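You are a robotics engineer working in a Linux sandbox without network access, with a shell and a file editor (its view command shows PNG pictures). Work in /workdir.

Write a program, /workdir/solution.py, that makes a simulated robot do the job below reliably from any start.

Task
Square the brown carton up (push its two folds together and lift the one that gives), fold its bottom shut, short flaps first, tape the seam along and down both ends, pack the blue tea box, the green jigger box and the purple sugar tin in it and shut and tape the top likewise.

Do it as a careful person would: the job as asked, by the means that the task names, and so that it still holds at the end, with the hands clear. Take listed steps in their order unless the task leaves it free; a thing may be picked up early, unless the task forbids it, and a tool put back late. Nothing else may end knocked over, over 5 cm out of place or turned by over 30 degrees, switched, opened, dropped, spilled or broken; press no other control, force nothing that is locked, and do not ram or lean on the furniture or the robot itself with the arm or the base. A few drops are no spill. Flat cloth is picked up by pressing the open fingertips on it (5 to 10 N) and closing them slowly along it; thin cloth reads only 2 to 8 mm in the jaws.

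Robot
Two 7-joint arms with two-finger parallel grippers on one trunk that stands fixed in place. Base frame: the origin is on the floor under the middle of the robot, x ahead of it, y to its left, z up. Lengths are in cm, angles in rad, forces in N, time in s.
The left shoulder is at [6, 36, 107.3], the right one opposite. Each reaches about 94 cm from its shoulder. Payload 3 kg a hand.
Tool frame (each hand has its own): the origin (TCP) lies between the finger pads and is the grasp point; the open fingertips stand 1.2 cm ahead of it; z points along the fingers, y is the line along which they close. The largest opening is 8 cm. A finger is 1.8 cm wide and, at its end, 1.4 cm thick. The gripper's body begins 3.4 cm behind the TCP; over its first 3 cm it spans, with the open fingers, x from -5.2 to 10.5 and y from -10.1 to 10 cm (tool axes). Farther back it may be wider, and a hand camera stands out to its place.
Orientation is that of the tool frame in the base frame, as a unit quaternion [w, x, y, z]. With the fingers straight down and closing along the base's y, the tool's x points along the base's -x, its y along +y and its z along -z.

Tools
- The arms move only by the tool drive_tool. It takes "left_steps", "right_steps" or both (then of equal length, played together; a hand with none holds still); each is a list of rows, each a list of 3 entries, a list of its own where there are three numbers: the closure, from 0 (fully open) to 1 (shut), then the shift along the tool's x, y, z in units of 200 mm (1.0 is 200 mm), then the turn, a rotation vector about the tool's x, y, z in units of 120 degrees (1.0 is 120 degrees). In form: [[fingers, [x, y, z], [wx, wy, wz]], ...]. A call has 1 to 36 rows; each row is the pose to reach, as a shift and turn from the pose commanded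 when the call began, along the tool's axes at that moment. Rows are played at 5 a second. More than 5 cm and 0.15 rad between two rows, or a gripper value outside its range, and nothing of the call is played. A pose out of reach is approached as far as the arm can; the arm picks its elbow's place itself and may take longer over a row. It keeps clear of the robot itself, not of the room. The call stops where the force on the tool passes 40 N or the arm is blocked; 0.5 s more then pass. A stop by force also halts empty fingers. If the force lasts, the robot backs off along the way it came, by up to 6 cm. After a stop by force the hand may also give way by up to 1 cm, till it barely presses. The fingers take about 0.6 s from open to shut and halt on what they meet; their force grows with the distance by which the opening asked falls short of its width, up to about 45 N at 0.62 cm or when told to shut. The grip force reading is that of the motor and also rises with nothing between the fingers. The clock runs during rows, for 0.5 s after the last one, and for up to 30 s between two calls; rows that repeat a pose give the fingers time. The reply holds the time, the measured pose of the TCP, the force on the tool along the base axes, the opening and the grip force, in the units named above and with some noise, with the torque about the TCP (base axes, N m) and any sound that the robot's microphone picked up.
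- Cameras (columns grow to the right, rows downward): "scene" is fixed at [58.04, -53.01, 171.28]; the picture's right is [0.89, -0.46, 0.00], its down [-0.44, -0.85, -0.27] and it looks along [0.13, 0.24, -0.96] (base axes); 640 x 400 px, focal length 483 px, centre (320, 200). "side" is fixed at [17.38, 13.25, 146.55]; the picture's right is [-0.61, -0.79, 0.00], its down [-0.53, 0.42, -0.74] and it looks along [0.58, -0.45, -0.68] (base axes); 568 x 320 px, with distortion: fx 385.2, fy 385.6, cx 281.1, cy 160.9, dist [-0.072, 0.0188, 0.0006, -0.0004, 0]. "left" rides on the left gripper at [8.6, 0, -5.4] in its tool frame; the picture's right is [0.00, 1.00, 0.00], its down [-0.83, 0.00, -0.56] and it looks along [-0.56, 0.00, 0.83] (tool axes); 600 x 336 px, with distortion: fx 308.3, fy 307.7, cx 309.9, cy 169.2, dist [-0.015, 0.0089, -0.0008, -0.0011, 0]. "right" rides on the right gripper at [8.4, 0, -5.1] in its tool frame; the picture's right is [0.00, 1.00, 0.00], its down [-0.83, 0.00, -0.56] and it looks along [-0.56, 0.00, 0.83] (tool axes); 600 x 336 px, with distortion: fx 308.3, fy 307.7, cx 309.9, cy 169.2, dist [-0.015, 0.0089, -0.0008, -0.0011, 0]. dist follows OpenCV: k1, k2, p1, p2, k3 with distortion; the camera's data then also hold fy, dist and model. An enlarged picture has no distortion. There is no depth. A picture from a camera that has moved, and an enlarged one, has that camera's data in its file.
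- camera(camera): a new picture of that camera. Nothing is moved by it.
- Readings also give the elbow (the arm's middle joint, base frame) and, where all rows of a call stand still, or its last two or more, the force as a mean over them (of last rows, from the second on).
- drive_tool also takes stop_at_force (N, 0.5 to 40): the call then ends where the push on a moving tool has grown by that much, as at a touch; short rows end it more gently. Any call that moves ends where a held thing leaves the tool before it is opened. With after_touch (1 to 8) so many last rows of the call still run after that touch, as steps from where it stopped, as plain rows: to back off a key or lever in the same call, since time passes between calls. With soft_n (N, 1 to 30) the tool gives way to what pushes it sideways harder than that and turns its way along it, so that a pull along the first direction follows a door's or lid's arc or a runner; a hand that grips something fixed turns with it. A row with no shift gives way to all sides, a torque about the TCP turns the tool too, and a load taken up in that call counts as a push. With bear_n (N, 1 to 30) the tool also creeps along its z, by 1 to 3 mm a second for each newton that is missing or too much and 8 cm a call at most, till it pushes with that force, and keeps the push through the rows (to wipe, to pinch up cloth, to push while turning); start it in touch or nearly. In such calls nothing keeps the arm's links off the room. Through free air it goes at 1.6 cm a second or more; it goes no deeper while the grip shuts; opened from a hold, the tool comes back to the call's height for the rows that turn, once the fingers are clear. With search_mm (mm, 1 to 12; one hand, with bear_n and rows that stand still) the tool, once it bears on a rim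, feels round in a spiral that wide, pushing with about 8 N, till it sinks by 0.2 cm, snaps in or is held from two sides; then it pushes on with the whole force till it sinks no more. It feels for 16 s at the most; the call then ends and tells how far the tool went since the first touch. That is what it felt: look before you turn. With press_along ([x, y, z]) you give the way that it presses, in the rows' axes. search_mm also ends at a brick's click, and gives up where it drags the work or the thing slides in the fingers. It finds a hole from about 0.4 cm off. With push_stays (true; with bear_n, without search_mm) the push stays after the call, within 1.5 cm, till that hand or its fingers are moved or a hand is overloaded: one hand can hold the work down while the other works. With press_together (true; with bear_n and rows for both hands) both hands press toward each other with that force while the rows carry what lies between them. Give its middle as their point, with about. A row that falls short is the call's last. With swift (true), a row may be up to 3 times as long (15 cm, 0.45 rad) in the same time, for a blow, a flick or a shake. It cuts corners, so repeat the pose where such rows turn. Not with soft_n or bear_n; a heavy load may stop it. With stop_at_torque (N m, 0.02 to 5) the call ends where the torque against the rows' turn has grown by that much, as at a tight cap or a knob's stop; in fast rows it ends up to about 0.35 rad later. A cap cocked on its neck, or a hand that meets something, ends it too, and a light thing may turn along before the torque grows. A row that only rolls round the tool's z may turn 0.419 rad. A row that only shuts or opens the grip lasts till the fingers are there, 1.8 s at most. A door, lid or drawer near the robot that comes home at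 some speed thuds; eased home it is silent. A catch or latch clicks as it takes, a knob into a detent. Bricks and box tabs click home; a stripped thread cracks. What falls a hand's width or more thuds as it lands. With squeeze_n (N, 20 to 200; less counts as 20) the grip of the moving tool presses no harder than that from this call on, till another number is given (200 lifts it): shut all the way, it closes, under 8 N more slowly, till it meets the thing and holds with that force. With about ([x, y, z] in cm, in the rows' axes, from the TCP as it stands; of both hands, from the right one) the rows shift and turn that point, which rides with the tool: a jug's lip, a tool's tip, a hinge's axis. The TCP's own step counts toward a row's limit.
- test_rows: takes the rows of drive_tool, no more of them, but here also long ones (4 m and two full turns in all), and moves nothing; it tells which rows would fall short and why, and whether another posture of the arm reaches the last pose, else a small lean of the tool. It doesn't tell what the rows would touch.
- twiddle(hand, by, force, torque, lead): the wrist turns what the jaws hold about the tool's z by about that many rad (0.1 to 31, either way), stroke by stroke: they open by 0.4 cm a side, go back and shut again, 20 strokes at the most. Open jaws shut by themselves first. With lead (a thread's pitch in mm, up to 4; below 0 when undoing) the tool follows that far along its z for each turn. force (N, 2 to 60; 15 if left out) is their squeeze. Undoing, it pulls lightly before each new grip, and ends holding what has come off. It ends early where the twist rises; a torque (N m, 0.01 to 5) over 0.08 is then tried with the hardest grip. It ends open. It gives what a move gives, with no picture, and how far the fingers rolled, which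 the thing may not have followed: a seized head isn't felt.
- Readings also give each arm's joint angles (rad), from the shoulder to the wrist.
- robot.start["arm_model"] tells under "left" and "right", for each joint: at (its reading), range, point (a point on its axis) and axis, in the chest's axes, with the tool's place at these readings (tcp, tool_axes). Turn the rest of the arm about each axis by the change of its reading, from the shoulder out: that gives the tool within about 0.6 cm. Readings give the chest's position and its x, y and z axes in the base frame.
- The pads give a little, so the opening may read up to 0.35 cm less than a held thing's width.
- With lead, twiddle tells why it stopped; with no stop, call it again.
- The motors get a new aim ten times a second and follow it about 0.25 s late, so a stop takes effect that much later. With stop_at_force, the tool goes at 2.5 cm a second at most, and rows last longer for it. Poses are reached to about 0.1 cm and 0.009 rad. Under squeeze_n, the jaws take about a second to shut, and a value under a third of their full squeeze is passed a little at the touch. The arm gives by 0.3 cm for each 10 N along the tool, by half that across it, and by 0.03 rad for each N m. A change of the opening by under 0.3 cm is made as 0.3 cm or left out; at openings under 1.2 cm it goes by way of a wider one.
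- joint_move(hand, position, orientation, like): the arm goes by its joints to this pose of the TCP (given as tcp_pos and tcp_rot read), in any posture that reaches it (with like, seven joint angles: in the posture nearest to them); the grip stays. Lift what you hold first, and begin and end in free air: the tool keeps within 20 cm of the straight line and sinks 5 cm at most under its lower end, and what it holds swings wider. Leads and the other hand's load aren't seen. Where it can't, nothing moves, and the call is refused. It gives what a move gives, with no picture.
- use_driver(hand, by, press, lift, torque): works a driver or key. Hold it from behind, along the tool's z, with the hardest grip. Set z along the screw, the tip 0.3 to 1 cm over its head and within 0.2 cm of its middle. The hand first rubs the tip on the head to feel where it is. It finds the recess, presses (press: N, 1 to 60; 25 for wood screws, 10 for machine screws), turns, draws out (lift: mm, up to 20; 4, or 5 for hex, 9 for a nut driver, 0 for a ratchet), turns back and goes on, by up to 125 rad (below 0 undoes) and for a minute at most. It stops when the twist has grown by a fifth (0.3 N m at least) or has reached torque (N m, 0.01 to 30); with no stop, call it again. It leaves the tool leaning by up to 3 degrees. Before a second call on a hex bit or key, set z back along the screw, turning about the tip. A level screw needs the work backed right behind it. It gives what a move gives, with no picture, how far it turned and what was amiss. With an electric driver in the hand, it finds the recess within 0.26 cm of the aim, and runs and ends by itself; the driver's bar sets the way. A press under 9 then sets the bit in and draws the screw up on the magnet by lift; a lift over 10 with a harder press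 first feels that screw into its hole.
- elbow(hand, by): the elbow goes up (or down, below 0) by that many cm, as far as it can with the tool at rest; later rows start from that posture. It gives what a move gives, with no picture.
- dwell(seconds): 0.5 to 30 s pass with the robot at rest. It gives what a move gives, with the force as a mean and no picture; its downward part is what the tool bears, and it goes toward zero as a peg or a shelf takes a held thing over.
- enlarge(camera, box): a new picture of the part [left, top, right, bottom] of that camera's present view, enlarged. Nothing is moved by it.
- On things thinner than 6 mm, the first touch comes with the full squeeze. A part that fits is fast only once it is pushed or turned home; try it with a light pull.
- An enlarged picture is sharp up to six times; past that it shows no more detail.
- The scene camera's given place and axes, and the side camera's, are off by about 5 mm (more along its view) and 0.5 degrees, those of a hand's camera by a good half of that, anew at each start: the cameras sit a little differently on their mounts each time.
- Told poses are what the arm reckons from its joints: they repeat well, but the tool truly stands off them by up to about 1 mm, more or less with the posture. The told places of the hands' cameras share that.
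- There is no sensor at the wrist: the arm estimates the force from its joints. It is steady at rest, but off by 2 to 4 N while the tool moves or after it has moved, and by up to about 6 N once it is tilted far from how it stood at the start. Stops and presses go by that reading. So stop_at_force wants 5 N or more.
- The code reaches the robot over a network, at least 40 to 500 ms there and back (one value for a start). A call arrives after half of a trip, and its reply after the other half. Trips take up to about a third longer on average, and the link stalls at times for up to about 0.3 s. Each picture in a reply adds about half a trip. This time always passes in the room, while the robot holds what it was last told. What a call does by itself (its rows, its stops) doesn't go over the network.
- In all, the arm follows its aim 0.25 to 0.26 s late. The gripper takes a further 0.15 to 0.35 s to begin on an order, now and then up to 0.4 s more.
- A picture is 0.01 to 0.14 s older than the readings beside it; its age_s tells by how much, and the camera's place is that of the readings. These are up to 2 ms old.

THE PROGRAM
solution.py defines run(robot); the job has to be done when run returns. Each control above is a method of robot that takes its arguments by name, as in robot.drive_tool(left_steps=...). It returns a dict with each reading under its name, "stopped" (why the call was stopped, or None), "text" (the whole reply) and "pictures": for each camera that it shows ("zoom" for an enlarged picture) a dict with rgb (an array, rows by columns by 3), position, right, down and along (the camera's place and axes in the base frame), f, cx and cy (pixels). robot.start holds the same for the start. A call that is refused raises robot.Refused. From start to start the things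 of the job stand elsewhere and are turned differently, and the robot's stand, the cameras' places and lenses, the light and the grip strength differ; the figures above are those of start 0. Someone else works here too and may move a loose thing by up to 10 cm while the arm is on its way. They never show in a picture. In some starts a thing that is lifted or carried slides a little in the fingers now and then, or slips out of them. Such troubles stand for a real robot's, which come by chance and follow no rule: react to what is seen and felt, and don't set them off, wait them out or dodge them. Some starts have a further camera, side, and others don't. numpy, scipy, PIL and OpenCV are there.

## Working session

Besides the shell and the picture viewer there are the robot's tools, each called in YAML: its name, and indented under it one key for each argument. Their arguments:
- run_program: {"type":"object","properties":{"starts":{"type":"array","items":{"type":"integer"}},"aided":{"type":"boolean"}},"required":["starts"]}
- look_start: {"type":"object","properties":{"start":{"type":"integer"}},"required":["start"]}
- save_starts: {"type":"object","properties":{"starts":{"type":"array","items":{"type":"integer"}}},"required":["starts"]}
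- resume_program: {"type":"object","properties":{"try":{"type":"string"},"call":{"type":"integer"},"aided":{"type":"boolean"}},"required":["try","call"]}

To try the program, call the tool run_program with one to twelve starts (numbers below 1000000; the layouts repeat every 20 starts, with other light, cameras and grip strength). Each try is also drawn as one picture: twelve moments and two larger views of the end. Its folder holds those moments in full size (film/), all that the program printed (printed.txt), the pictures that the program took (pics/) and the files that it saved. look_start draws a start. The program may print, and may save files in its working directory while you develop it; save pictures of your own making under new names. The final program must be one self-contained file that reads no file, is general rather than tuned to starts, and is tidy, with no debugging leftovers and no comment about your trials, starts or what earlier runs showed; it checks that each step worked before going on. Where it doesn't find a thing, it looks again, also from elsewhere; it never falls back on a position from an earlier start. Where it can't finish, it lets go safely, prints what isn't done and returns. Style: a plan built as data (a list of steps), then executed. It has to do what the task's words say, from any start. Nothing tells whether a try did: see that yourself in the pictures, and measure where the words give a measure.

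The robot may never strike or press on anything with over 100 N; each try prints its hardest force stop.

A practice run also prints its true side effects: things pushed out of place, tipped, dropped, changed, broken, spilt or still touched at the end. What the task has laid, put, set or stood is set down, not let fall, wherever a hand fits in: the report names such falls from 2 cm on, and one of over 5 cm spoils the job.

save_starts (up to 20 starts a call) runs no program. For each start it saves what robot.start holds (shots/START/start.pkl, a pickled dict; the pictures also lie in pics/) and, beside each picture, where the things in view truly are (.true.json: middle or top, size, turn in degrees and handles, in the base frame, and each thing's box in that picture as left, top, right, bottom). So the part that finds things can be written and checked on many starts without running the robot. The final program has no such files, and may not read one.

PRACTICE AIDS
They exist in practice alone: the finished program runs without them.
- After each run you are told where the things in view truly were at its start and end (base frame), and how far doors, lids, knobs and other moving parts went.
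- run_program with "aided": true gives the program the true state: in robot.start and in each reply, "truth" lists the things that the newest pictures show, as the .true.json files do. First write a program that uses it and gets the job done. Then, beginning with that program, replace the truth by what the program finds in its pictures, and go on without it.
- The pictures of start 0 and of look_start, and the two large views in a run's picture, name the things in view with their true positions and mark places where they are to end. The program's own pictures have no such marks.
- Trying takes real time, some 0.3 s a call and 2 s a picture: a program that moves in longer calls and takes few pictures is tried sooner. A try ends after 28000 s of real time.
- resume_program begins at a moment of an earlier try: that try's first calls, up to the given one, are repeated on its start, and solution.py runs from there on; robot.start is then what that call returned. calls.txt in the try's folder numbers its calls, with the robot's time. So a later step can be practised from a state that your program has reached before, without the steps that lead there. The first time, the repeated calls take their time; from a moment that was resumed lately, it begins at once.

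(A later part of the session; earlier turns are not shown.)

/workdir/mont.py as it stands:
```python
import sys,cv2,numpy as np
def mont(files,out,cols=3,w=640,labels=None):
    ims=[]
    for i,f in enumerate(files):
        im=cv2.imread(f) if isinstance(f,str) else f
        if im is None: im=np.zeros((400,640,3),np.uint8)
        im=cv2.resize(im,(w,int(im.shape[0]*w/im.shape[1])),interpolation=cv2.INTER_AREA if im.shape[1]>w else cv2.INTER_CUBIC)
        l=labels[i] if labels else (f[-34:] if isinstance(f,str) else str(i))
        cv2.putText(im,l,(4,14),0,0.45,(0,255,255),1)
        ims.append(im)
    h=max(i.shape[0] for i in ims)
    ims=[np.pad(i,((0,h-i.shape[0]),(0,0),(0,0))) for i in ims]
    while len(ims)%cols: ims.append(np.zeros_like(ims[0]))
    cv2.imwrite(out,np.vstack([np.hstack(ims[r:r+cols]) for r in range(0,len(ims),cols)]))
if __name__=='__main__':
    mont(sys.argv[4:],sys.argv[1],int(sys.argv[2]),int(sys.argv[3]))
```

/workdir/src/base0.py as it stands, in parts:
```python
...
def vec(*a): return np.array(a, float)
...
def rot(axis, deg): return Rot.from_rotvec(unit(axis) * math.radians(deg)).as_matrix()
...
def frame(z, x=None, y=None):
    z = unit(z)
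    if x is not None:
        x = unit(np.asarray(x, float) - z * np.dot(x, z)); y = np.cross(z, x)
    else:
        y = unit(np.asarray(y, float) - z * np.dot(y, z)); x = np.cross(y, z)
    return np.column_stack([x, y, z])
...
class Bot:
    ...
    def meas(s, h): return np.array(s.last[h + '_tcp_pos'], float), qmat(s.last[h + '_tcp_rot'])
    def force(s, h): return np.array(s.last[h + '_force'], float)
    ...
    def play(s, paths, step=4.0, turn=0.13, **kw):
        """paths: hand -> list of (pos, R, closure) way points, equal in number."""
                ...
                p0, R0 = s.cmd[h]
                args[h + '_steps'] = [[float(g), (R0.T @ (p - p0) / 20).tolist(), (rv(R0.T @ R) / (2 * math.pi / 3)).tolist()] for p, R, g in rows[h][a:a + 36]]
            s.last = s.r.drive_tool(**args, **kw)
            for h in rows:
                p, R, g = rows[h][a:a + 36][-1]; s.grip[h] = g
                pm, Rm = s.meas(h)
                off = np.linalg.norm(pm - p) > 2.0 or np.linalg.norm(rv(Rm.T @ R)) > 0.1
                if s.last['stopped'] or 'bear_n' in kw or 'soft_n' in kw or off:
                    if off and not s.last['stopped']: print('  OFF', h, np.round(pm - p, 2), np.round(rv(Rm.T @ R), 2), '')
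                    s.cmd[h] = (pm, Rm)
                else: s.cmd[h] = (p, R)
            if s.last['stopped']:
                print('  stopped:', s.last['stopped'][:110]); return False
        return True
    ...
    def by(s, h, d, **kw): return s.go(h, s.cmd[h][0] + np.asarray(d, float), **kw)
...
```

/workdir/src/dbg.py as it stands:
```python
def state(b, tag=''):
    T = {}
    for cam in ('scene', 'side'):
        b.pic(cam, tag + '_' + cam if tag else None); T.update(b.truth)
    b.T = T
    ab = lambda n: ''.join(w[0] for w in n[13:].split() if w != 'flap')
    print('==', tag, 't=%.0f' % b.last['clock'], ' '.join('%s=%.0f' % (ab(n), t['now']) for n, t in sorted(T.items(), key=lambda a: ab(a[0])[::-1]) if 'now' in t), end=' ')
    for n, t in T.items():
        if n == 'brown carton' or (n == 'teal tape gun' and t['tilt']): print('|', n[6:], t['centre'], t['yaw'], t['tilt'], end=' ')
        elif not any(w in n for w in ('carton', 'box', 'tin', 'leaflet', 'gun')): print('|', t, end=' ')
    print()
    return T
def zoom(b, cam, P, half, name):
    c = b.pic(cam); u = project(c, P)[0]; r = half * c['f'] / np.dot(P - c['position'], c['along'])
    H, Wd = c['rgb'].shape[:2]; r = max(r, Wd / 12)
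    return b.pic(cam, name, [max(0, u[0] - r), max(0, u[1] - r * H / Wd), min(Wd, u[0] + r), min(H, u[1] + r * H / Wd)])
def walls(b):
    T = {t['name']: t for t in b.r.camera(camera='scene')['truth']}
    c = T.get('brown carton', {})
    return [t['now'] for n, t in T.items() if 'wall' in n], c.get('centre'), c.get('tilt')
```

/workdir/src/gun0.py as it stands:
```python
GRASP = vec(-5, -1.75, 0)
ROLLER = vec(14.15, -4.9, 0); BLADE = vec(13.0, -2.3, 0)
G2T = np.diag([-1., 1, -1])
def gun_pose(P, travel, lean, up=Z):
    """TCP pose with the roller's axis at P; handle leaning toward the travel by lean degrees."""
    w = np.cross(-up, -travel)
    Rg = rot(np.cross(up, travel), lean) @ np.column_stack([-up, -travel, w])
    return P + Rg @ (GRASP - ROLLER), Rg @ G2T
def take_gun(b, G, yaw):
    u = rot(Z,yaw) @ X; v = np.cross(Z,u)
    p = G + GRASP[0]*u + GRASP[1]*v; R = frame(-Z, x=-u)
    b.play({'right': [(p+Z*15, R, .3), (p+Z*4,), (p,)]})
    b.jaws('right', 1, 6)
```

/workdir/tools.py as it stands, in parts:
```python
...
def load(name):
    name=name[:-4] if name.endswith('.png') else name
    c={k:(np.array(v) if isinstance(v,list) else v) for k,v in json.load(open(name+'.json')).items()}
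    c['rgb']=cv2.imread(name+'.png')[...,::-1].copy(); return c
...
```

```bash
cd /workdir; cat > src/e8.py <<'EOF'
def run(robot):
    b = Bot(robot)
    T = {t['name']: t for t in robot.start['truth']}
    t = T['brown carton']; c = vec(*t['centre'][:2], 74); ex = rot(Z, t['yaw']) @ X; ey = np.cross(Z, ex)
    def W(x,y,z): return c + x*ex + y*ey + z*Z
    RL = frame(-Z, x=-ex); RR = frame(-Z, x=ex)
    def L(x, z, tilt=0):
        R = rot(ey,-tilt) @ RL; return W(x,0,z) - R @ vec(-.9,0,1.2), R
    def Rt(x, z, tilt=0):
        R = rot(ey,tilt) @ RR; return W(x,0,z) - R @ vec(-.9,0,1.2), R
    b.play({'left': [L(-10.2,15)+(.35,), L(-10.2,1), L(-10.2,.08)], 'right': [Rt(23.2,15)+(.35,), Rt(23.2,1), Rt(23.2,.1)]})
    def ang():
        w = walls(b)[0]; return min(min(a, 180-a) for a in w) if w else None
    for mode in ('A', 'C'):
        for pre in (.55, .8, 1.05, 1.3, 1.55):
            b.play({'left': [L(-9.5+pre,.08)], 'right': [Rt(22.5-pre,.1)]}, step=.3)
            F = (b.force('right') - b.force('left')) @ ex / 2; a0 = ang()
            h = 'left' if mode == 'A' else 'right'
            b.by(h, Z*1.5, step=.3); a1 = ang()
            b.by(h, Z*1.5, step=.3); a2 = ang()
            print(mode, pre, 'F %.1f' % F, a0, a1, a2)
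            b.by(h, -Z*3, step=.6)
            b.play({'left': [L(-10,.08)], 'right': [Rt(23,.1)]}, step=.5)
            print('    released', ang())
            if a2 and a2 > 6: break
EOF
cat src/base0.py src/kin0.py src/dbg.py src/gun0.py src/e8.py > solution.py
python3 - <<'EOF'
import json
for s in range(20):
    T={t['name']:t for t in json.load(open(f'/workdir/shots/{s}/pics/000_scene.true.json'))['things']}
    try: T.update({t['name']:t for t in json.load(open(f'/workdir/shots/{s}/pics/000_side.true.json'))['things']})
    except Exception as e: pass
    f=lambda n:(T[n]['centre'][:2],T[n]['yaw']) if n in T else None
    print(s,f('brown carton'),'blue',f('blue tea box'),'green',f('green jigger box'),'tin',f('purple sugar tin'),'gun',f('teal tape gun'),f('leaflet'))
EOF
```

```text
0 ([75.2, -37.3], -153.0) blue ([61.9, -17.6], 49.0) green ([68.7, 5.0], -145.0) tin ([86.6, -13.1], 132.0) gun None None
1 ([72.6, -27.7], -95.0) blue ([85.3, 4.4], 180.0) green ([80.6, -7.7], 87.0) tin ([57.9, -9.8], 96.0) gun None None
2 None blue ([86.3, 6.5], -134.0) green ([74.1, 1.0], -15.0) tin ([88.2, -6.2], -175.0) gun None None
3 ([78.3, -17.6], -119.0) blue ([59.2, -7.5], -88.0) green ([66.6, 7.4], 47.0) tin ([77.0, 0.7], -156.0) gun None None
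4 ([78.0, -22.6], -117.0) blue ([64.0, 3.1], -93.0) green ([76.9, 7.6], -71.0) tin ([87.8, 2.7], -83.0) gun ([75.0, -60.1], 10.0) None
5 ([72.1, -28.5], -100.0) blue ([65.9, -5.7], 112.0) green ([86.4, -13.1], -57.0) tin ([80.1, -0.3], 7.0) gun None None
6 ([75.1, -32.2], -116.0) blue ([81.9, 7.1], -48.0) green ([68.1, 13.1], 0.0) tin ([78.8, -9.4], -179.0) gun None None
7 ([65.2, -26.4], -83.0) blue ([75.6, -5.8], 95.0) green ([76.8, 15.2], 19.0) tin ([66.3, 5.7], 93.0) gun None None
8 ([76.7, -31.5], -109.0) blue ([60.1, 6.9], 59.0) green ([87.5, 4.1], -60.0) tin ([73.9, -13.9], 5.0) gun ([75.0, -65.1], 10.0) None
9 ([70.1, -34.7], -49.0) blue ([68.4, -9.8], -13.0) green ([67.5, -0.2], -151.0) tin ([82.3, -6.5], -106.0) gun None None
10 ([75.7, -28.8], -120.0) blue ([60.3, -14.8], -72.0) green ([61.2, 5.9], 152.0) tin ([71.8, 0.6], -59.0) gun None None
11 ([68.4, -25.7], 47.0) blue ([66.3, -1.5], 49.0) green ([72.6, 16.7], -67.0) tin ([83.6, 6.4], -66.0) gun ([75.0, -60.1], 10.0) None
12 ([69.0, -30.0], -67.0) blue ([68.3, 6.9], -61.0) green ([66.3, -5.2], 23.0) tin ([79.6, -5.4], -138.0) gun None None
13 ([68.8, -19.4], -73.0) blue ([85.7, -0.5], 37.0) green ([73.2, 10.2], -4.0) tin ([87.5, 18.5], -33.0) gun None None
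14 ([71.0, -32.0], -111.0) blue ([80.7, -2.6], 165.0) green ([66.5, -1.2], 180.0) tin ([68.0, -11.1], -33.0) gun None None
15 ([73.8, -23.4], -97.0) blue ([77.0, -6.0], -69.0) green ([88.0, -5.9], 106.0) tin ([81.1, 13.5], -109.0) gun None None
16 ([73.8, -15.9], -82.0) blue ([63.9, 11.6], 11.0) green ([75.2, 1.6], -7.0) tin ([74.8, 11.9], -37.0) gun None None
17 ([76.9, -24.0], -84.0) blue ([70.4, 6.1], -34.0) green ([67.0, -6.3], -176.0) tin ([81.1, 4.3], -90.0) gun ([75.0, -65.1], 10.0) None
18 ([67.6, -22.3], -81.0) blue ([57.2, 2.2], -108.0) green ([71.3, -1.7], 124.0) tin ([90.4, 8.1], 51.0) gun None None
19 ([74.8, -17.2], -140.0) blue ([64.1, 7.8], 117.0) green ([76.0, 5.7], 40.0) tin ([89.5, 7.0], -50.0) gun None None
```

run_program:
  starts: [7]
  aided: true

```text
start 7: the program ran to its end; ended at 76 s after 64 calls; force stops 1, the hardest at 40 N; side effects: kit carton right is still touched; kit carton left is still touched; picture: runs/016_start7/film.png
truly, at the start (base frame, cm): brown carton middle [65.2, -26.4, 74.2], turned -83.0 degrees; blue tea box middle [75.6, -5.8, 76.1], turned 95.0 degrees; brown carton inside top [60.8, -27.0, 80.8], turned -83.0 degrees; green jigger box middle [76.8, 15.2, 76.1], turned 19.0 degrees; purple sugar tin middle [66.3, 5.7, 76.0], turned 93.0 degrees; brown carton left bottom flap middle [56.9, -24.5, 74.8], turned to 0.0 degrees (shut 90.0, open 0.0); brown carton front bottom flap middle [56.9, -27.5, 74.2], turned to 0.0 degrees (shut 90.0, open 0.0); brown carton back bottom flap middle [58.6, -40.4, 75.0], turned to 0.0 degrees (shut 90.0, open 0.0); brown carton left wall middle [64.8, -23.4, 74.8], turned to 2.0 degrees (shut 90.0, open 0.0); brown carton right bottom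 flap middle [59.4, -43.3, 74.4], turned to -0.0 degrees (shut 90.0, open 0.0); brown carton back wall middle [66.9, -39.3, 75.0], turned to 178.0 degrees (shut 90.0, open 0.0); brown carton right wall middle [67.3, -42.3, 74.4], turned to 2.0 degrees (shut 90.0, open 0.0); brown carton left top flap middle [72.8, -22.4, 74.8], turned to 0.0 degrees (shut 90.0, open 0.0); brown carton front top flap middle [73.5, -25.3, 74.2], turned to 0.0 degrees (shut 90.0, open 0.0); brown carton back top flap middle [75.2, -38.2, 75.0], turned to 0.0 degrees (shut 90.0, open 0.0)
truly, at the end (base frame, cm): brown carton middle [65.4, -25.8, 74.2], turned -83.0 degrees; blue tea box middle [75.6, -5.8, 76.1], turned 95.0 degrees; brown carton inside top [61.0, -26.4, 80.9], turned -83.0 degrees; green jigger box middle [76.8, 15.2, 76.1], turned 19.0 degrees; purple sugar tin middle [66.3, 5.7, 76.0], turned 93.0 degrees; brown carton left wall middle [65.1, -22.8, 75.2], turned to 5.0 degrees (shut 90.0, open 0.0); brown carton right wall middle [67.4, -41.7, 74.7], turned to 5.0 degrees (shut 90.0, open 0.0); brown carton back wall middle [67.1, -38.6, 75.7], turned to 175.0 degrees (shut 90.0, open 0.0); brown carton right bottom flap middle [59.5, -42.7, 74.7], turned to 0.0 degrees (shut 90.0, open 0.0); brown carton left bottom flap middle [57.1, -23.8, 75.2], turned to -0.0 degrees (shut 90.0, open 0.0); brown carton left top flap middle [73.0, -21.8, 75.2], turned to -0.0 degrees (shut 90.0, open 0.0); brown carton right top flap middle [75.4, -40.7, 74.7], turned to -0.0 degrees (shut 90.0, open 0.0); brown carton back bottom flap middle [58.7, -39.7, 75.7], turned to -0.0 degrees (shut 90.0, open 0.0); brown carton front bottom flap middle [57.1, -26.8, 74.2], turned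 to 0.1 degrees (shut 90.0, open 0.0); brown carton front top flap middle [73.8, -24.7, 74.2], turned to 0.1 degrees (shut 90.0, open 0.0); brown carton back top flap middle [75.4, -37.6, 75.7], turned to -0.0 degrees (shut 90.0, open 0.0)
truly, parts that move: brown carton left bottom flap turns from 90 (shut) to 0 (open) degrees: 0 at the start, 0 to 0 on the way, -0 at the end; brown carton front bottom flap turns from 90 (shut) to 0 (open) degrees: 0 at the start, 0 to 0.1 on the way, 0.1 at the end; brown carton back bottom flap turns from 90 (shut) to 0 (open) degrees: 0 at the start, 0 to 0 on the way, -0 at the end; brown carton left wall turns from 90 (shut) to 0 (open) degrees: 2 at the start, 2 to 19.5 on the way, 5 at the end; brown carton right bottom flap turns from 90 (shut) to 0 (open) degrees: -0 at the start, -0 to -0 on the way, 0 at the end; brown carton back wall turns from 90 (shut) to 0 (open) degrees: 178 at the start, 160.5 to 178 on the way, 175 at the end; brown carton right wall turns from 90 (shut) to 0 (open) degrees: 2 at the start, 2 to 19.5 on the way, 5 at the end; brown carton left top flap turns from 90 (shut) to 0 (open) degrees: 0 at the start, 0 to 0 on the way, -0 at the end
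A 0.55 F 11.7 2.0 2.0 2.0
    released 2.0
A 0.8 F 16.0 2.0 2.0 2.0
  stopped: stopped in row 5 (left hand): the force on the tool passed its limit at 40 N (the readings are from after the 
    released 2.0
A 1.05 F 14.0 2.0 2.0 2.0
    released 2.0
A 1.3 F 21.9 2.0 2.0 2.0
    released 2.0
  OFF right [-0.1  -2.02  0.19] [ 0.01 -0.02 -0.01] 
A 1.55 F 24.8 2.0 5.699999999999989 10.4
    released 2.0
C 0.55 F 24.1 2.0 2.0 2.0
    released 2.0
C 0.8 F 31.2 2.1999999999999886 9.4 19.5
    released 5.0
```

```bash
cd /workdir; cat > src/e8.py <<'EOF'
def run(robot):
    b = Bot(robot); state(b)
    t = b.T['brown carton']; c = vec(*t['centre'][:2], 74); ex = rot(Z, t['yaw']) @ X; ey = np.cross(Z, ex)
    def W(x,y,z): return c + x*ex + y*ey + z*Z
    RL = frame(-Z, x=-ex); RR = frame(-Z, x=ex)
    def L(x, z, tilt=0):
        R = rot(ey,-tilt) @ RL; return W(x,0,z) - R @ vec(-.9,0,1.2), R
    def Rt(x, z, tilt=0):
        R = rot(ey,tilt) @ RR; return W(x,0,z) - R @ vec(-.9,0,1.2), R
    b.play({'left': [L(-10.2,15)+(.35,), L(-10.2,1)], 'right': [Rt(23.2,15)+(.35,), Rt(23.2,1)]})
    b.play({'left': [L(-10.2,.12)], 'right': [Rt(23.2,.12)]}, step=.2)
    def ang():
        w = walls(b)[0]; return min(min(a, 180-a) for a in w) if w else None
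    F = lambda: (b.force('right') - b.force('left')) @ ex / 2
    for mode in ('A', 'C'):
        pre = .7
        b.play({'left': [L(-9.5+pre,.12)], 'right': [Rt(22.5-pre,.12)]}, step=.3)
        for H in (16, 20, 24, 28, 32, 35):
            pre += (H - F()) * .04
            b.play({'left': [L(-9.5+pre,.12)], 'right': [Rt(22.5-pre,.12)]}, step=.2)
            f = F(); h = 'left' if mode == 'A' else 'right'; d = 2 if mode == 'A' else 1.2
            b.by(h, Z*d, step=.2); a1 = ang()
            print(mode, '%.2f' % pre, 'F %.1f %.1f' % (f, F()), a1, np.round(b.meas('left')[0][2]-75.2, 2), np.round(b.meas('right')[0][2]-75.2, 2))
            b.by(h, -Z*d, step=.2)
            if a1 and a1 > 3: break
        b.play({'left': [L(-10,.12)], 'right': [Rt(23,.12)]}, step=.5)
        print('    released', ang())
EOF
cat src/base0.py src/kin0.py src/dbg.py src/gun0.py src/e8.py > solution.py
```

```text
(no output)
```

run_program:
  starts: [1,13,16,18]
  aided: true

```text
start 1: the program crashed; ended at 8 s after 5 calls; force stops 0; side effects: none; picture: runs/017_start1/film.png
truly, at the start (base frame, cm): brown carton middle [72.6, -27.7, 74.2], turned -95.0 degrees; blue tea box middle [85.3, 4.4, 76.1], turned 180.0 degrees; brown carton inside top [68.1, -27.3, 80.8], turned -95.0 degrees; green jigger box middle [80.6, -7.7, 76.1], turned 87.0 degrees; purple sugar tin middle [57.9, -9.8, 76.0], turned 96.0 degrees; brown carton back bottom flap middle [63.0, -39.8, 75.0], turned to 0.0 degrees (shut 90.0, open 0.0); brown carton right bottom flap middle [63.1, -42.9, 74.4], turned to -0.0 degrees (shut 90.0, open 0.0); brown carton front bottom flap middle [64.2, -26.9, 74.2], turned to 0.0 degrees (shut 90.0, open 0.0); brown carton left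 bottom flap middle [64.9, -23.9, 74.8], turned to 0.0 degrees (shut 90.0, open 0.0); brown carton back wall middle [71.4, -40.6, 75.0], turned to 178.0 degrees (shut 90.0, open 0.0); brown carton left wall middle [72.9, -24.7, 74.8], turned to 2.0 degrees (shut 90.0, open 0.0); brown carton back top flap middle [79.7, -41.4, 75.0], turned to 0.0 degrees (shut 90.0, open 0.0); brown carton front top flap middle [80.9, -28.5, 74.2], turned to 0.0 degrees (shut 90.0, open 0.0); brown carton left top flap middle [80.8, -25.4, 74.8], turned to 0.0 degrees (shut 90.0, open 0.0)
truly, at the end (base frame, cm): brown carton middle [72.6, -27.7, 74.2], turned -95.0 degrees; blue tea box middle [85.3, 4.4, 76.1], turned 180.0 degrees; brown carton inside top [68.1, -27.3, 80.8], turned -95.0 degrees; green jigger box middle [80.6, -7.7, 76.1], turned 87.0 degrees; purple sugar tin middle [57.9, -9.8, 76.0], turned 96.0 degrees; brown carton right wall middle [71.1, -43.6, 74.4], turned to 2.0 degrees (shut 90.0, open 0.0); brown carton back wall middle [71.4, -40.6, 75.0], turned to 178.0 degrees (shut 90.0, open 0.0); brown carton right bottom flap middle [63.1, -42.9, 74.4], turned to -0.0 degrees (shut 90.0, open 0.0); brown carton back bottom flap middle [63.0, -39.8, 75.0], turned to 0.0 degrees (shut 90.0, open 0.0); brown carton right top flap middle [79.0, -44.4, 74.4], turned to -0.0 degrees (shut 90.0, open 0.0); brown carton back top flap middle [79.7, -41.4, 75.0], turned to 0.0 degrees (shut 90.0, open 0.0); brown carton left wall middle [72.9, -24.7, 74.8], turned to 2.0 degrees (shut 90.0, open 0.0); brown carton left bottom flap middle [64.9, -23.9, 74.8], turned to 0.0 degrees (shut 90.0, open 0.0); teal tape gun middle [75.0, -65.1, 76.9], turned 10.0 degrees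; brown carton front bottom flap middle [64.2, -26.9, 74.2], turned to 0.0 degrees (shut 90.0, open 0.0); brown carton left top flap middle [80.8, -25.4, 74.8], turned to 0.0 degrees (shut 90.0, open 0.0)
truly, parts that move: brown carton back bottom flap turns from 90 (shut) to 0 (open) degrees: 0 at the start, 0 to 0 on the way, 0 at the end; brown carton right bottom flap turns from 90 (shut) to 0 (open) degrees: -0 at the start, -0 to -0 on the way, -0 at the end; brown carton front bottom flap turns from 90 (shut) to 0 (open) degrees: 0 at the start, 0 to 0 on the way, 0 at the end; brown carton left bottom flap turns from 90 (shut) to 0 (open) degrees: 0 at the start, 0 to 0 on the way, 0 at the end; brown carton back wall turns from 90 (shut) to 0 (open) degrees: 178 at the start, 178 to 178 on the way, 178 at the end; brown carton left wall turns from 90 (shut) to 0 (open) degrees: 2 at the start, 2 to 2 on the way, 2 at the end; brown carton back top flap turns from 90 (shut) to 0 (open) degrees: 0 at the start, 0 to 0 on the way, 0 at the end; brown carton front top flap turns from 90 (shut) to 0 (open) degrees: 0 at the start, 0 to 0 on the way, 0 at the end
==  t=0 bb=0 fb=0 lb=0 rb=-0 bt=0 ft=0 lt=0 bw=178 lw=2 | carton [72.6, -27.7, 74.2] -95.0 0 
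  OFF left [-3.26  4.18 15.96] [-0.    0.    0.25] 
  OFF right [-1.7   1.24 14.7 ] [ 0.    0.   -0.12] 
  OFF left [-1.32  1.57  5.54] [ 0.   -0.    0.09] 
  OFF right [-0.53  0.45  5.12] [-0.    0.   -0.04] 
Traceback (most recent call last):
  File "solution.py", line 185, in run
    b.play({'left': [L(-10.2,.12)], 'right': [Rt(23.2,.12)]}, step=.2)
    ~~~~~~^^^^^^^^^^^^^^^^^^^^^^^^^^^^^^^^^^^^^^^^^^^^^^^^^^^^^^^^^^^^
  File "solution.py", line 60, in play
    s.last = s.r.drive_tool(**args, **kw)
             ~~~~~~~~~~~~~~^^^^^^^^^^^^^^
Refused: row 1 steps farther than a row can; nothing moved

start 13: the program ran to its end; ended at 59 s after 38 calls; force stops 0; side effects: none; picture: runs/017_start13/film.png
truly, at the start (base frame, cm): brown carton middle [68.8, -19.4, 74.2], turned -73.0 degrees; blue tea box middle [85.7, -0.5, 76.1], turned 37.0 degrees; brown carton inside top [64.5, -20.7, 80.8], turned -73.0 degrees; green jigger box middle [73.2, 10.2, 76.1], turned -4.0 degrees; purple sugar tin middle [87.5, 18.5, 76.0], turned -33.0 degrees; brown carton left bottom flap middle [60.2, -18.8, 74.8], turned to 0.0 degrees (shut 90.0, open 0.0); brown carton front bottom flap middle [60.7, -21.8, 74.2], turned to 0.0 degrees (shut 90.0, open 0.0); brown carton back bottom flap middle [64.5, -34.2, 75.0], turned to 0.0 degrees (shut 90.0, open 0.0); brown carton left wall middle [67.9, -16.5, 74.8], turned to 2.0 degrees (shut 90.0, open 0.0); brown carton back wall middle [72.5, -31.8, 75.0], turned to 178.0 degrees (shut 90.0, open 0.0); brown carton left top flap middle [75.5, -14.2, 74.8], turned to 0.0 degrees (shut 90.0, open 0.0); brown carton front top flap middle [76.8, -16.9, 74.2], turned to 0.0 degrees (shut 90.0,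 open 0.0); brown carton back top flap middle [80.6, -29.4, 75.0], turned to 0.0 degrees (shut 90.0, open 0.0)
truly, at the end (base frame, cm): brown carton middle [68.6, -19.5, 74.2], turned -73.0 degrees; blue tea box middle [85.7, -0.5, 76.1], turned 37.0 degrees; brown carton inside top [64.4, -20.8, 80.8], turned -73.0 degrees; green jigger box middle [73.2, 10.2, 76.1], turned -4.0 degrees; purple sugar tin middle [87.5, 18.5, 76.0], turned -33.0 degrees; brown carton right wall middle [73.4, -34.8, 74.4], turned to 2.0 degrees (shut 90.0, open 0.0); brown carton left wall middle [67.7, -16.6, 74.8], turned to 2.0 degrees (shut 90.0, open 0.0); brown carton back wall middle [72.5, -31.9, 75.0], turned to 178.0 degrees (shut 90.0, open 0.0); brown carton left top flap middle [75.4, -14.2, 74.8], turned to 0.0 degrees (shut 90.0, open 0.0); brown carton right top flap middle [81.0, -32.4, 74.4], turned to -0.0 degrees (shut 90.0, open 0.0); brown carton right bottom flap middle [65.8, -37.2, 74.4], turned to -0.0 degrees (shut 90.0, open 0.0); brown carton left bottom flap middle [60.1, -19.0, 74.8], turned to 0.0 degrees (shut 90.0, open 0.0); brown carton front top flap middle [76.6, -17.0, 74.2], turned to 0.0 degrees (shut 90.0, open 0.0); brown carton back top flap middle [80.5, -29.4, 75.0], turned to 0.0 degrees (shut 90.0, open 0.0); brown carton back bottom flap middle [64.5, -34.4, 75.0], turned to 0.0 degrees (shut 90.0, open 0.0); brown carton front bottom flap middle [60.6, -22.0, 74.2], turned to 0.1 degrees (shut 90.0, open 0.0)
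truly, parts that move: brown carton left bottom flap turns from 90 (shut) to 0 (open) degrees: 0 at the start, 0 to 0 on the way, 0 at the end; brown carton front bottom flap turns from 90 (shut) to 0 (open) degrees: 0 at the start, 0 to 0.1 on the way, 0.1 at the end; brown carton back bottom flap turns from 90 (shut) to 0 (open) degrees: 0 at the start, 0 to 0 on the way, 0 at the end; brown carton left wall turns from 90 (shut) to 0 (open) degrees: 2 at the start, 2 to 7.6 on the way, 2 at the end; brown carton back wall turns from 90 (shut) to 0 (open) degrees: 178 at the start, 172.4 to 178 on the way, 178 at the end; brown carton left top flap turns from 90 (shut) to 0 (open) degrees: 0 at the start, 0 to 0 on the way, 0 at the end; brown carton front top flap turns from 90 (shut) to 0 (open) degrees: 0 at the start, 0 to 0 on the way, 0 at the end; brown carton back top flap turns from 90 (shut) to 0 (open) degrees: 0 at the start, 0 to 0 on the way, 0 at the end
==  t=0 bb=0 fb=0 lb=0 bt=0 ft=0 lt=0 bw=178 lw=2 | carton [68.8, -19.4, 74.2] -73.0 0 
A 0.84 F 15.9 16.0 2.0 1.86 0.21
A 0.97 F 19.2 18.7 2.0999999999999943 1.76 0.25
A 1.14 F 23.5 21.3 7.599999999999994 1.68 0.27
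    released 2.0
C 0.77 F 15.1 15.0 2.0 0.04 1.4
C 0.94 F 20.0 18.4 2.0 0.03 1.45
C 1.12 F 22.2 22.1 2.0 0.03 1.56
C 1.33 F 27.2 26.7 7.5 0.03 1.6
    released 2.0

start 16: the program ran to its end; ended at 57 s after 42 calls; force stops 0; side effects: none; picture: runs/017_start16/film.png
truly, at the start (base frame, cm): brown carton middle [73.8, -15.9, 74.2], turned -82.0 degrees; blue tea box middle [63.9, 11.6, 76.1], turned 11.0 degrees; brown carton inside top [69.4, -16.5, 80.8], turned -82.0 degrees; green jigger box middle [75.2, 1.6, 76.1], turned -7.0 degrees; purple sugar tin middle [74.8, 11.9, 76.0], turned -37.0 degrees; brown carton back bottom flap middle [67.3, -29.9, 75.0], turned to 0.0 degrees (shut 90.0, open 0.0); brown carton right bottom flap middle [68.1, -32.8, 74.4], turned to -0.0 degrees (shut 90.0, open 0.0); brown carton front bottom flap middle [65.5, -17.0, 74.2], turned to 0.0 degrees (shut 90.0, open 0.0); brown carton left bottom flap middle [65.4, -14.0, 74.8], turned to 0.0 degrees (shut 90.0, open 0.0); brown carton back wall middle [75.6, -28.7, 75.0], turned to 178.0 degrees (shut 90.0, open 0.0); brown carton right wall middle [76.0, -31.8, 74.4], turned to 2.0 degrees (shut 90.0, open 0.0); brown carton left wall middle [73.3, -12.9, 74.8], turned to 2.0 degrees (shut 90.0, open 0.0)
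truly, at the end (base frame, cm): brown carton middle [73.6, -15.9, 74.2], turned -82.0 degrees; blue tea box middle [63.9, 11.6, 76.1], turned 11.0 degrees; brown carton inside top [69.2, -16.5, 80.8], turned -82.0 degrees; green jigger box middle [75.2, 1.6, 76.1], turned -7.0 degrees; purple sugar tin middle [74.8, 11.9, 76.0], turned -37.0 degrees; brown carton right wall middle [75.9, -31.7, 74.4], turned to 2.0 degrees (shut 90.0, open 0.0); brown carton left wall middle [73.1, -12.9, 74.8], turned to 2.0 degrees (shut 90.0, open 0.0); brown carton back wall middle [75.4, -28.7, 75.0], turned to 178.0 degrees (shut 90.0, open 0.0); brown carton left top flap middle [81.1, -11.7, 74.8], turned to 0.0 degrees (shut 90.0, open 0.0); brown carton right top flap middle [83.8, -30.6, 74.4], turned to -0.0 degrees (shut 90.0, open 0.0); brown carton right bottom flap middle [68.0, -32.9, 74.4], turned to -0.0 degrees (shut 90.0, open 0.0); brown carton left bottom flap middle [65.2, -14.0, 74.8], turned to 0.0 degrees (shut 90.0, open 0.0); brown carton front top flap middle [81.9, -14.7, 74.2], turned to 0.0 degrees (shut 90.0, open 0.0); brown carton back top flap middle [83.7, -27.5, 75.0], turned to 0.0 degrees (shut 90.0, open 0.0); brown carton back bottom flap middle [67.1, -29.9, 75.0], turned to 0.0 degrees (shut 90.0, open 0.0); brown carton front bottom flap middle [65.3, -17.1, 74.2], turned to 0.1 degrees (shut 90.0, open 0.0)
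truly, parts that move: brown carton back bottom flap turns from 90 (shut) to 0 (open) degrees: 0 at the start, 0 to 0 on the way, 0 at the end; brown carton right bottom flap turns from 90 (shut) to 0 (open) degrees: -0 at the start, -0 to -0 on the way, -0 at the end; brown carton front bottom flap turns from 90 (shut) to 0 (open) degrees: 0 at the start, 0 to 0.1 on the way, 0.1 at the end; brown carton left bottom flap turns from 90 (shut) to 0 (open) degrees: 0 at the start, 0 to 0 on the way, 0 at the end; brown carton back wall turns from 90 (shut) to 0 (open) degrees: 178 at the start, 173 to 178 on the way, 178 at the end; brown carton right wall turns from 90 (shut) to 0 (open) degrees: 2 at the start, 2 to 7 on the way, 2 at the end; brown carton left wall turns from 90 (shut) to 0 (open) degrees: 2 at the start, 2 to 7 on the way, 2 at the end; brown carton left top flap turns from 90 (shut) to 0 (open) degrees: 0 at the start, 0 to 0 on the way, 0 at the end
==  t=0 bb=0 fb=0 lb=0 rb=-0 bw=178 lw=2 rw=2 | carton [73.8, -15.9, 74.2] -82.0 0 
A 0.80 F 15.7 14.7 2.0 1.97 0.08
A 0.99 F 19.5 18.3 2.0 1.81 0.09
A 1.22 F 22.1 22.5 2.0 1.87 0.09
A 1.40 F 26.8 25.2 7.0 1.9 0.1
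    released 2.0
C 0.81 F 15.2 14.8 2.0 0.12 1.35
C 0.99 F 19.8 19.5 2.0 0.12 1.36
C 1.16 F 23.0 22.2 2.0 0.13 1.35
C 1.37 F 26.8 26.9 6.9 0.12 1.5
    released 2.0

start 18: the program ran to its end; ended at 52 s after 30 calls; force stops 0; side effects: none; picture: runs/017_start18/film.png
truly, at the start (base frame, cm): brown carton middle [67.6, -22.3, 74.2], turned -81.0 degrees; blue tea box middle [57.2, 2.2, 76.1], turned -108.0 degrees; brown carton inside top [63.2, -23.0, 80.8], turned -81.0 degrees; green jigger box middle [71.3, -1.7, 76.1], turned 124.0 degrees; purple sugar tin middle [90.4, 8.1, 76.0], turned 51.0 degrees; brown carton back bottom flap middle [61.2, -36.4, 75.0], turned to 0.0 degrees (shut 90.0, open 0.0); brown carton front bottom flap middle [59.3, -23.6, 74.2], turned to 0.0 degrees (shut 90.0, open 0.0); brown carton left bottom flap middle [59.2, -20.6, 74.8], turned to 0.0 degrees (shut 90.0, open 0.0); brown carton back wall middle [69.5, -35.2, 75.0], turned to 178.0 degrees (shut 90.0, open 0.0); brown carton left wall middle [67.1, -19.4, 74.8], turned to 2.0 degrees (shut 90.0, open 0.0); brown carton back top flap middle [77.8, -33.9, 75.0], turned to 0.0 degrees (shut 90.0, open 0.0); brown carton left top flap middle [75.0, -18.2, 74.8], turned to 0.0 degrees (shut 90.0, open 0.0); brown carton front top flap middle [75.9, -21.1, 74.2], turned to 0.0 degrees (shut 90.0, open 0.0)
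truly, at the end (base frame, cm): brown carton middle [67.4, -22.3, 74.2], turned -81.0 degrees; blue tea box middle [57.2, 2.2, 76.1], turned -108.0 degrees; brown carton inside top [63.0, -23.0, 80.8], turned -81.0 degrees; green jigger box middle [71.3, -1.7, 76.1], turned 124.0 degrees; purple sugar tin middle [90.4, 8.1, 76.0], turned 51.0 degrees; brown carton right wall middle [70.0, -38.1, 74.4], turned to 2.0 degrees (shut 90.0, open 0.0); brown carton left wall middle [66.9, -19.3, 74.8], turned to 2.0 degrees (shut 90.0, open 0.0); brown carton back wall middle [69.5, -35.1, 75.0], turned to 178.0 degrees (shut 90.0, open 0.0); brown carton left top flap middle [74.8, -18.0, 74.8], turned to 0.0 degrees (shut 90.0, open 0.0); brown carton right top flap middle [77.9, -36.8, 74.4], turned to -0.0 degrees (shut 90.0, open 0.0); brown carton right bottom flap middle [62.1, -39.4, 74.4], turned to 0.0 degrees (shut 90.0, open 0.0); brown carton left bottom flap middle [59.1, -20.6, 74.8], turned to 0.0 degrees (shut 90.0, open 0.0); brown carton front top flap middle [75.7, -20.9, 74.2], turned to 0.0 degrees (shut 90.0, open 0.0); brown carton back top flap middle [77.8, -33.8, 75.0], turned to 0.0 degrees (shut 90.0, open 0.0); brown carton back bottom flap middle [61.2, -36.4, 75.0], turned to 0.0 degrees (shut 90.0, open 0.0); brown carton front bottom flap middle [59.1, -23.6, 74.2], turned to 0.1 degrees (shut 90.0, open 0.0)
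truly, parts that move: brown carton back bottom flap turns from 90 (shut) to 0 (open) degrees: 0 at the start, 0 to 0 on the way, 0 at the end; brown carton front bottom flap turns from 90 (shut) to 0 (open) degrees: 0 at the start, 0 to 0.1 on the way, 0.1 at the end; brown carton left bottom flap turns from 90 (shut) to 0 (open) degrees: 0 at the start, 0 to 0 on the way, 0 at the end; brown carton back wall turns from 90 (shut) to 0 (open) degrees: 178 at the start, 172.6 to 178 on the way, 178 at the end; brown carton left wall turns from 90 (shut) to 0 (open) degrees: 2 at the start, 2 to 7.4 on the way, 2 at the end; brown carton back top flap turns from 90 (shut) to 0 (open) degrees: 0 at the start, 0 to 0 on the way, 0 at the end; brown carton left top flap turns from 90 (shut) to 0 (open) degrees: 0 at the start, 0 to 0 on the way, 0 at the end; brown carton front top flap turns from 90 (shut) to 0 (open) degrees: 0 at the start, 0 to 0 on the way, 0 at the end
==  t=0 bb=0 fb=0 lb=0 bt=0 ft=0 lt=0 bw=178 lw=2 | carton [67.6, -22.3, 74.2] -81.0 0 
A 0.78 F 15.5 15.6 2.0 1.89 0.21
A 0.96 F 19.2 19.0 2.0 1.79 0.2
A 1.13 F 23.1 22.6 7.4 1.8 0.28
    released 2.0
C 0.78 F 15.1 15.5 2.0999999999999943 0.16 1.4
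C 1.01 F 19.7 20.5 6.199999999999989 0.06 1.48
    released 2.0
```

```bash
cd /workdir
python3 mont.py v/a.png 2 640 runs/003_start4/gun_top2z.png runs/004_start4/g1z.png runs/004_start4/g2z.png runs/004_start4/g4z.png runs/004_start4/g5z.png runs/003_start4/gun_s1z.png; cat runs/017_start1/calls.txt
```

```text
1 0.3 s camera
2 1.0 s camera
3 5.0 s drive_tool
4 7.7 s drive_tool
```

View /workdir/v/a.png

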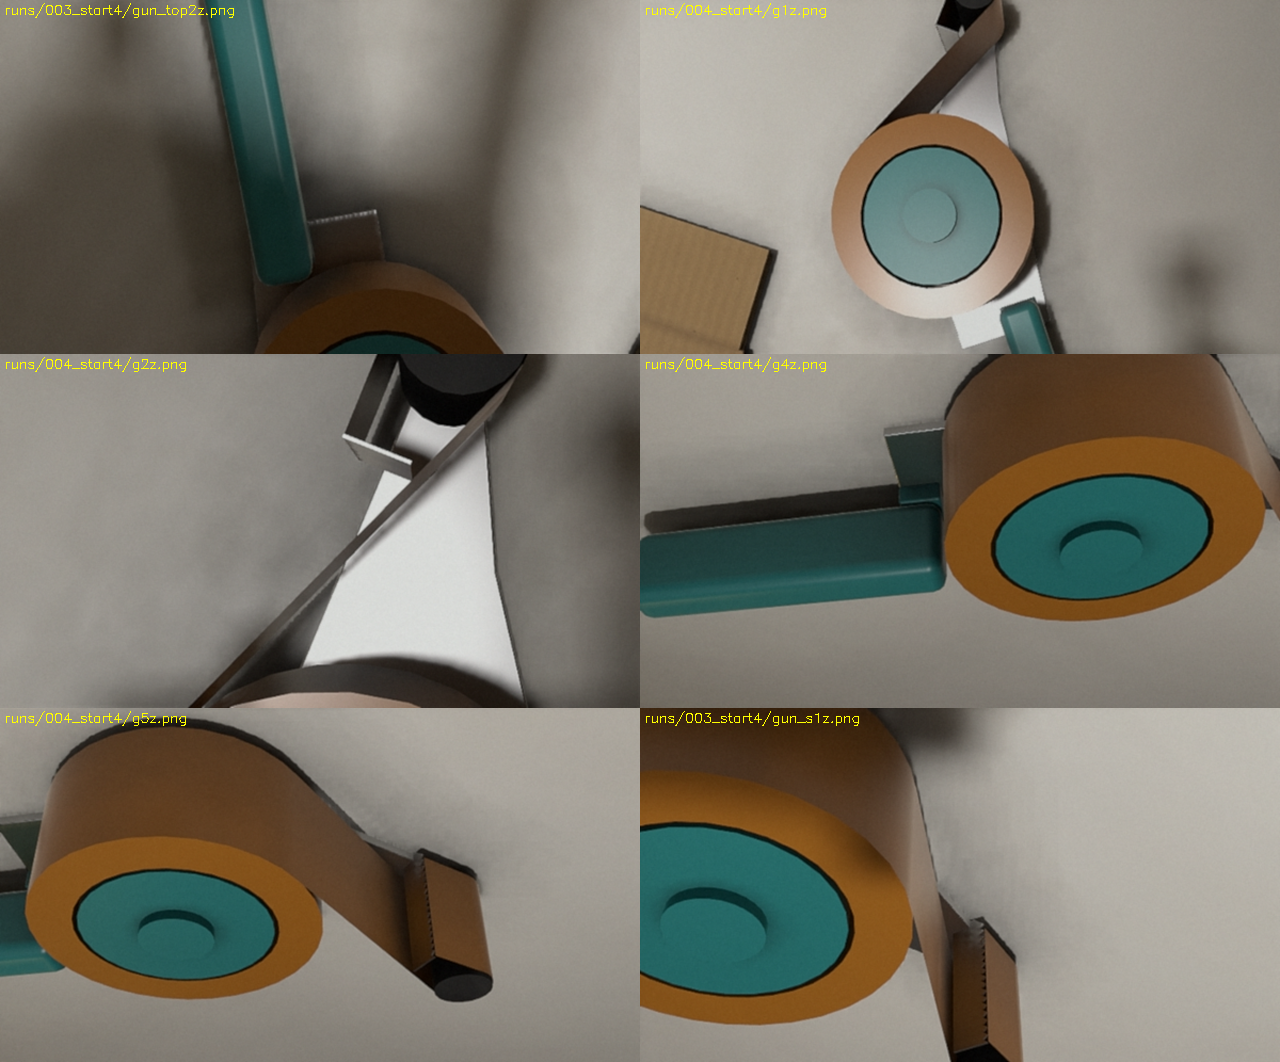

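```bash
cd /workdir; sed -i "s/print('  OFF', h, np.round(pm - p, 2), np.round(rv(Rm.T @ R), 2), '')/print('  OFF', h, np.round(pm - p, 2), np.round(rv(Rm.T @ R), 2), s.last['text'][:300])/" src/base0.py
cat > src/e9.py <<'EOF'
def run(robot):
    b = Bot(robot)
    c = vec(65.2,-26.4,74.0); ex = rot(Z,-83) @ X; ey = np.cross(Z, ex)
    def W(x,y,z): return c + x*ex + y*ey + z*Z
    loc = lambda p: np.round([(p-c)@ex, (p-c)@ey, p[2]-74], 2)
    def rep(tag):
        w = walls(b); print(tag, loc(b.meas('left')[0]), loc(b.meas('right')[0]), b.force('left'), b.force('right'), w[0][:2], w[1:]); return w
    RL = frame(-Z, x=-ex); RR = frame(-Z, x=ex)
    def L(x, z, tilt=0):
        R = rot(ey,-tilt) @ RL; return W(x,0,z) - R @ vec(-.9,0,1.2), R
    def Rt(x, z, tilt=0):
        R = rot(ey,tilt) @ RR; return W(x,0,z) - R @ vec(-.9,0,1.2), R
    F = lambda: (b.force('right') - b.force('left')) @ ex / 2
    b.play({'left': [L(-10.2,15)+(.35,), L(-10.2,1)], 'right': [Rt(23.2,15)+(.35,), Rt(23.2,1)]})
    b.play({'left': [L(-10.2,.12)], 'right': [Rt(23.2,.12)]}, step=.3)
    P = 1.2
    for k in range(3):
        b.play({'left': [L(-9.5+P,.12)], 'right': [Rt(22.5-P,.12)]}, step=.3)
        if k < 2: P += (33 - F()) * .04
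    rep('push %.2f' % P)
    def pose(a):
        pre = np.interp(a,[6,15,30,45],[P,.9,.35,.1]); tilt = np.interp(a,[25,60],[0,22]); r = math.radians(a)
        out = .33*math.sin(r)
        return L(-9.5-out*.8+pre, .12+1.8*math.sin(math.radians(tilt)), tilt), Rt(9.5+13*math.cos(r)+out-pre, .12+13*(math.sin(r)-math.sin(math.radians(2))))
    def sweep(A):
        P = [pose(a) for a in A]; b.play({'left':[p[0] for p in P], 'right':[p[1] for p in P]}); rep('a%d'%A[-1])
    sweep(np.arange(3,13,1)); sweep(range(14,31,2)); sweep(range(32,52,2)); sweep(range(52,72,2))
    b.by('right', -Z*5, step=.3, stop_at_force=5); rep('capture')
    b.by('right', -Z*.3); rep('press'); state(b,'a')
    p0 = b.cmd['right'][0]; a0 = math.radians(70)
    def arc(a): a = math.radians(a); return (p0 + 13*(math.cos(a)-math.cos(a0))*ex + 13*(math.sin(a)-math.sin(a0))*Z,)
    b.play({'right':[arc(a) for a in (72,74,76)]}); rep('76')
    b.by('left', -ex*3+Z*1); rep('left off')
    b.play({'right':[arc(a) for a in range(78,91,2)]}); rep('90'); state(b,'b')
EOF
cat src/base0.py src/kin0.py src/dbg.py src/gun0.py src/e9.py > solution.py
```

```text
(no output)
```

run_program:
  starts: [7]
  aided: true

```text
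start 7: the program ran to its end; ended at 34 s after 28 calls; force stops 0; side effects: kit carton right is still touched; kit carton left is still touched; picture: runs/018_start7/film.png
truly, at the start (base frame, cm): brown carton middle [65.2, -26.4, 74.2], turned -83.0 degrees; blue tea box middle [75.6, -5.8, 76.1], turned 95.0 degrees; brown carton inside top [60.8, -27.0, 80.8], turned -83.0 degrees; green jigger box middle [76.8, 15.2, 76.1], turned 19.0 degrees; purple sugar tin middle [66.3, 5.7, 76.0], turned 93.0 degrees; brown carton left bottom flap middle [56.9, -24.5, 74.8], turned to 0.0 degrees (shut 90.0, open 0.0); brown carton front bottom flap middle [56.9, -27.5, 74.2], turned to 0.0 degrees (shut 90.0, open 0.0); brown carton back bottom flap middle [58.6, -40.4, 75.0], turned to 0.0 degrees (shut 90.0, open 0.0); brown carton left wall middle [64.8, -23.4, 74.8], turned to 2.0 degrees (shut 90.0, open 0.0); brown carton right bottom flap middle [59.4, -43.3, 74.4], turned to -0.0 degrees (shut 90.0, open 0.0); brown carton back wall middle [66.9, -39.3, 75.0], turned to 178.0 degrees (shut 90.0, open 0.0); brown carton right wall middle [67.3, -42.3, 74.4], turned to 2.0 degrees (shut 90.0, open 0.0); brown carton left top flap middle [72.8, -22.4, 74.8], turned to 0.0 degrees (shut 90.0, open 0.0); brown carton front top flap middle [73.5, -25.3, 74.2], turned to 0.0 degrees (shut 90.0, open 0.0); brown carton back top flap middle [75.2, -38.2, 75.0], turned to 0.0 degrees (shut 90.0, open 0.0)
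truly, at the end (base frame, cm): brown carton middle [64.8, -23.1, 74.2], turned -83.0 degrees; blue tea box middle [75.6, -5.8, 76.1], turned 95.0 degrees; brown carton inside top [60.4, -23.6, 80.9], turned -83.0 degrees; green jigger box middle [76.8, 15.2, 76.1], turned 19.0 degrees; purple sugar tin middle [66.3, 5.7, 76.0], turned 93.0 degrees; brown carton left wall middle [63.9, -15.1, 80.7], turned to 75.4 degrees (shut 90.0, open 0.0); brown carton right wall middle [66.2, -34.3, 80.6], turned to 75.4 degrees (shut 90.0, open 0.0); brown carton left top flap middle [71.8, -14.2, 80.7], turned to 0.0 degrees (shut 90.0, open 0.0); brown carton left bottom flap middle [55.9, -16.1, 80.7], turned to 0.0 degrees (shut 90.0, open 0.0); brown carton right top flap middle [74.1, -33.4, 80.6], turned to -0.0 degrees (shut 90.0, open 0.0); brown carton right bottom flap middle [58.2, -35.3, 80.6], turned to -0.0 degrees (shut 90.0, open 0.0); brown carton back wall middle [65.2, -26.3, 87.1], turned to 104.6 degrees (shut 90.0, open 0.0); brown carton back top flap middle [73.5, -25.3, 87.1], turned to 0.0 degrees (shut 90.0, open 0.0); brown carton back bottom flap middle [56.9, -27.3, 87.1], turned to 0.0 degrees (shut 90.0, open 0.0); brown carton front top flap middle [73.2, -22.1, 74.2], turned to 0.0 degrees (shut 90.0, open 0.0); brown carton front bottom flap middle [56.5, -24.1, 74.2], turned to 0.3 degrees (shut 90.0, open 0.0)
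truly, parts that move: brown carton left bottom flap turns from 90 (shut) to 0 (open) degrees: 0 at the start, 0 to 0 on the way, 0 at the end; brown carton front bottom flap turns from 90 (shut) to 0 (open) degrees: 0 at the start, 0 to 0.3 on the way, 0.3 at the end; brown carton back bottom flap turns from 90 (shut) to 0 (open) degrees: 0 at the start, 0 to 0 on the way, 0 at the end; brown carton left wall turns from 90 (shut) to 0 (open) degrees: 2 at the start, 2 to 75.6 on the way, 75.4 at the end; brown carton right bottom flap turns from 90 (shut) to 0 (open) degrees: -0 at the start, -0 to -0 on the way, -0 at the end; brown carton back wall turns from 90 (shut) to 0 (open) degrees: 178 at the start, 104.4 to 178 on the way, 104.6 at the end; brown carton right wall turns from 90 (shut) to 0 (open) degrees: 2 at the start, 2 to 75.6 on the way, 75.4 at the end; brown carton left top flap turns from 90 (shut) to 0 (open) degrees: 0 at the start, 0 to 0 on the way, 0 at the end
push 1.54 [-10.     0.52   1.35] [23.55 -0.21  1.53] [-6.5 32.5  7.9] [  6.2 -30.5  -0.9] [2.9, 2.9] ([65.6, -26.6, 74.2], 0)
a12 [-10.14   0.44   1.34] [23.15 -0.09  3.87] [-1.8 21.8  4.2] [  3.1 -23.7  -0.2] [14.0, 14.0] ([65.6, -26.6, 74.2], 0)
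a30 [-10.51   0.02   1.28] [21.81 -0.05  7.4 ] [-0.6  6.7 -0.5] [ 2.2 -5.7 -2.7] [27.9, 27.9] ([65.2, -26.4, 74.4], 1)
a50 [-10.98   0.04   1.45] [19.09 -0.06 10.87] [-1.8  4.9 -0.3] [ 1.6 -6.2 -0.5] [46.5, 46.5] ([65.1, -26.1, 74.7], 1)
a70 [-11.05   0.07   1.53] [1.504e+01 1.000e-02 1.310e+01] [-1.6  3.2 -2.4] [ 0.8 -3.1 -1.8] [70.5, 70.5] ([65.2, -26.1, 74.6], 2)
  stopped: stopped in row 7 (right hand): the force on the tool changed by as much as was asked; the commanded pose now l
capture [-11.04   0.04   1.56] [15.09 -0.03 11.82] [-1.6  2.9 -2.5] [ 1.5 -1.8 -2. ] [70.9, 70.9] ([65.1, -26.1, 74.5], 2)
press [-11.06   0.05   1.58] [15.12  0.07 11.78] [-1.4  3.1 -2.2] [-0.6 -4.1  4.2] [70.5, 70.5] ([65.2, -26.1, 74.5], 2)
== a t=26 bb=0 fb=0 lb=0 rb=-0 bt=0 ft=0 lt=0 rt=-0 bw=110 lw=70 rw=70 | carton [65.2, -26.1, 74.5] -83.0 2 
76 [-11.13   0.09   1.58] [14.03  0.03 12.16] [-2.2  5.9 -2.2] [ 0.6 -9.4  3.3] [75.6, 75.6] ([65.2, -26.1, 74.5], 2)
left off [-13.9   -0.06   2.5 ] [13.77 -0.07 11.84] [-1.   1.8 -2.5] [ 1.8 -1.  -1.7] [63.0, 63.0] ([64.8, -23.3, 75.3], 2)
90 [-14.06   0.05   2.64] [10.6   0.04 12.35] [-1.3  3.8 -0.7] [ 2.7 -3.3 -0.8] [75.4, 75.4] ([64.8, -23.1, 74.2], 0)
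== b t=32 bb=0 fb=0 lb=0 rb=-0 bt=0 ft=0 lt=0 rt=-0 bw=105 lw=75 rw=75 | carton [64.8, -23.1, 74.2] -83.0 0
```

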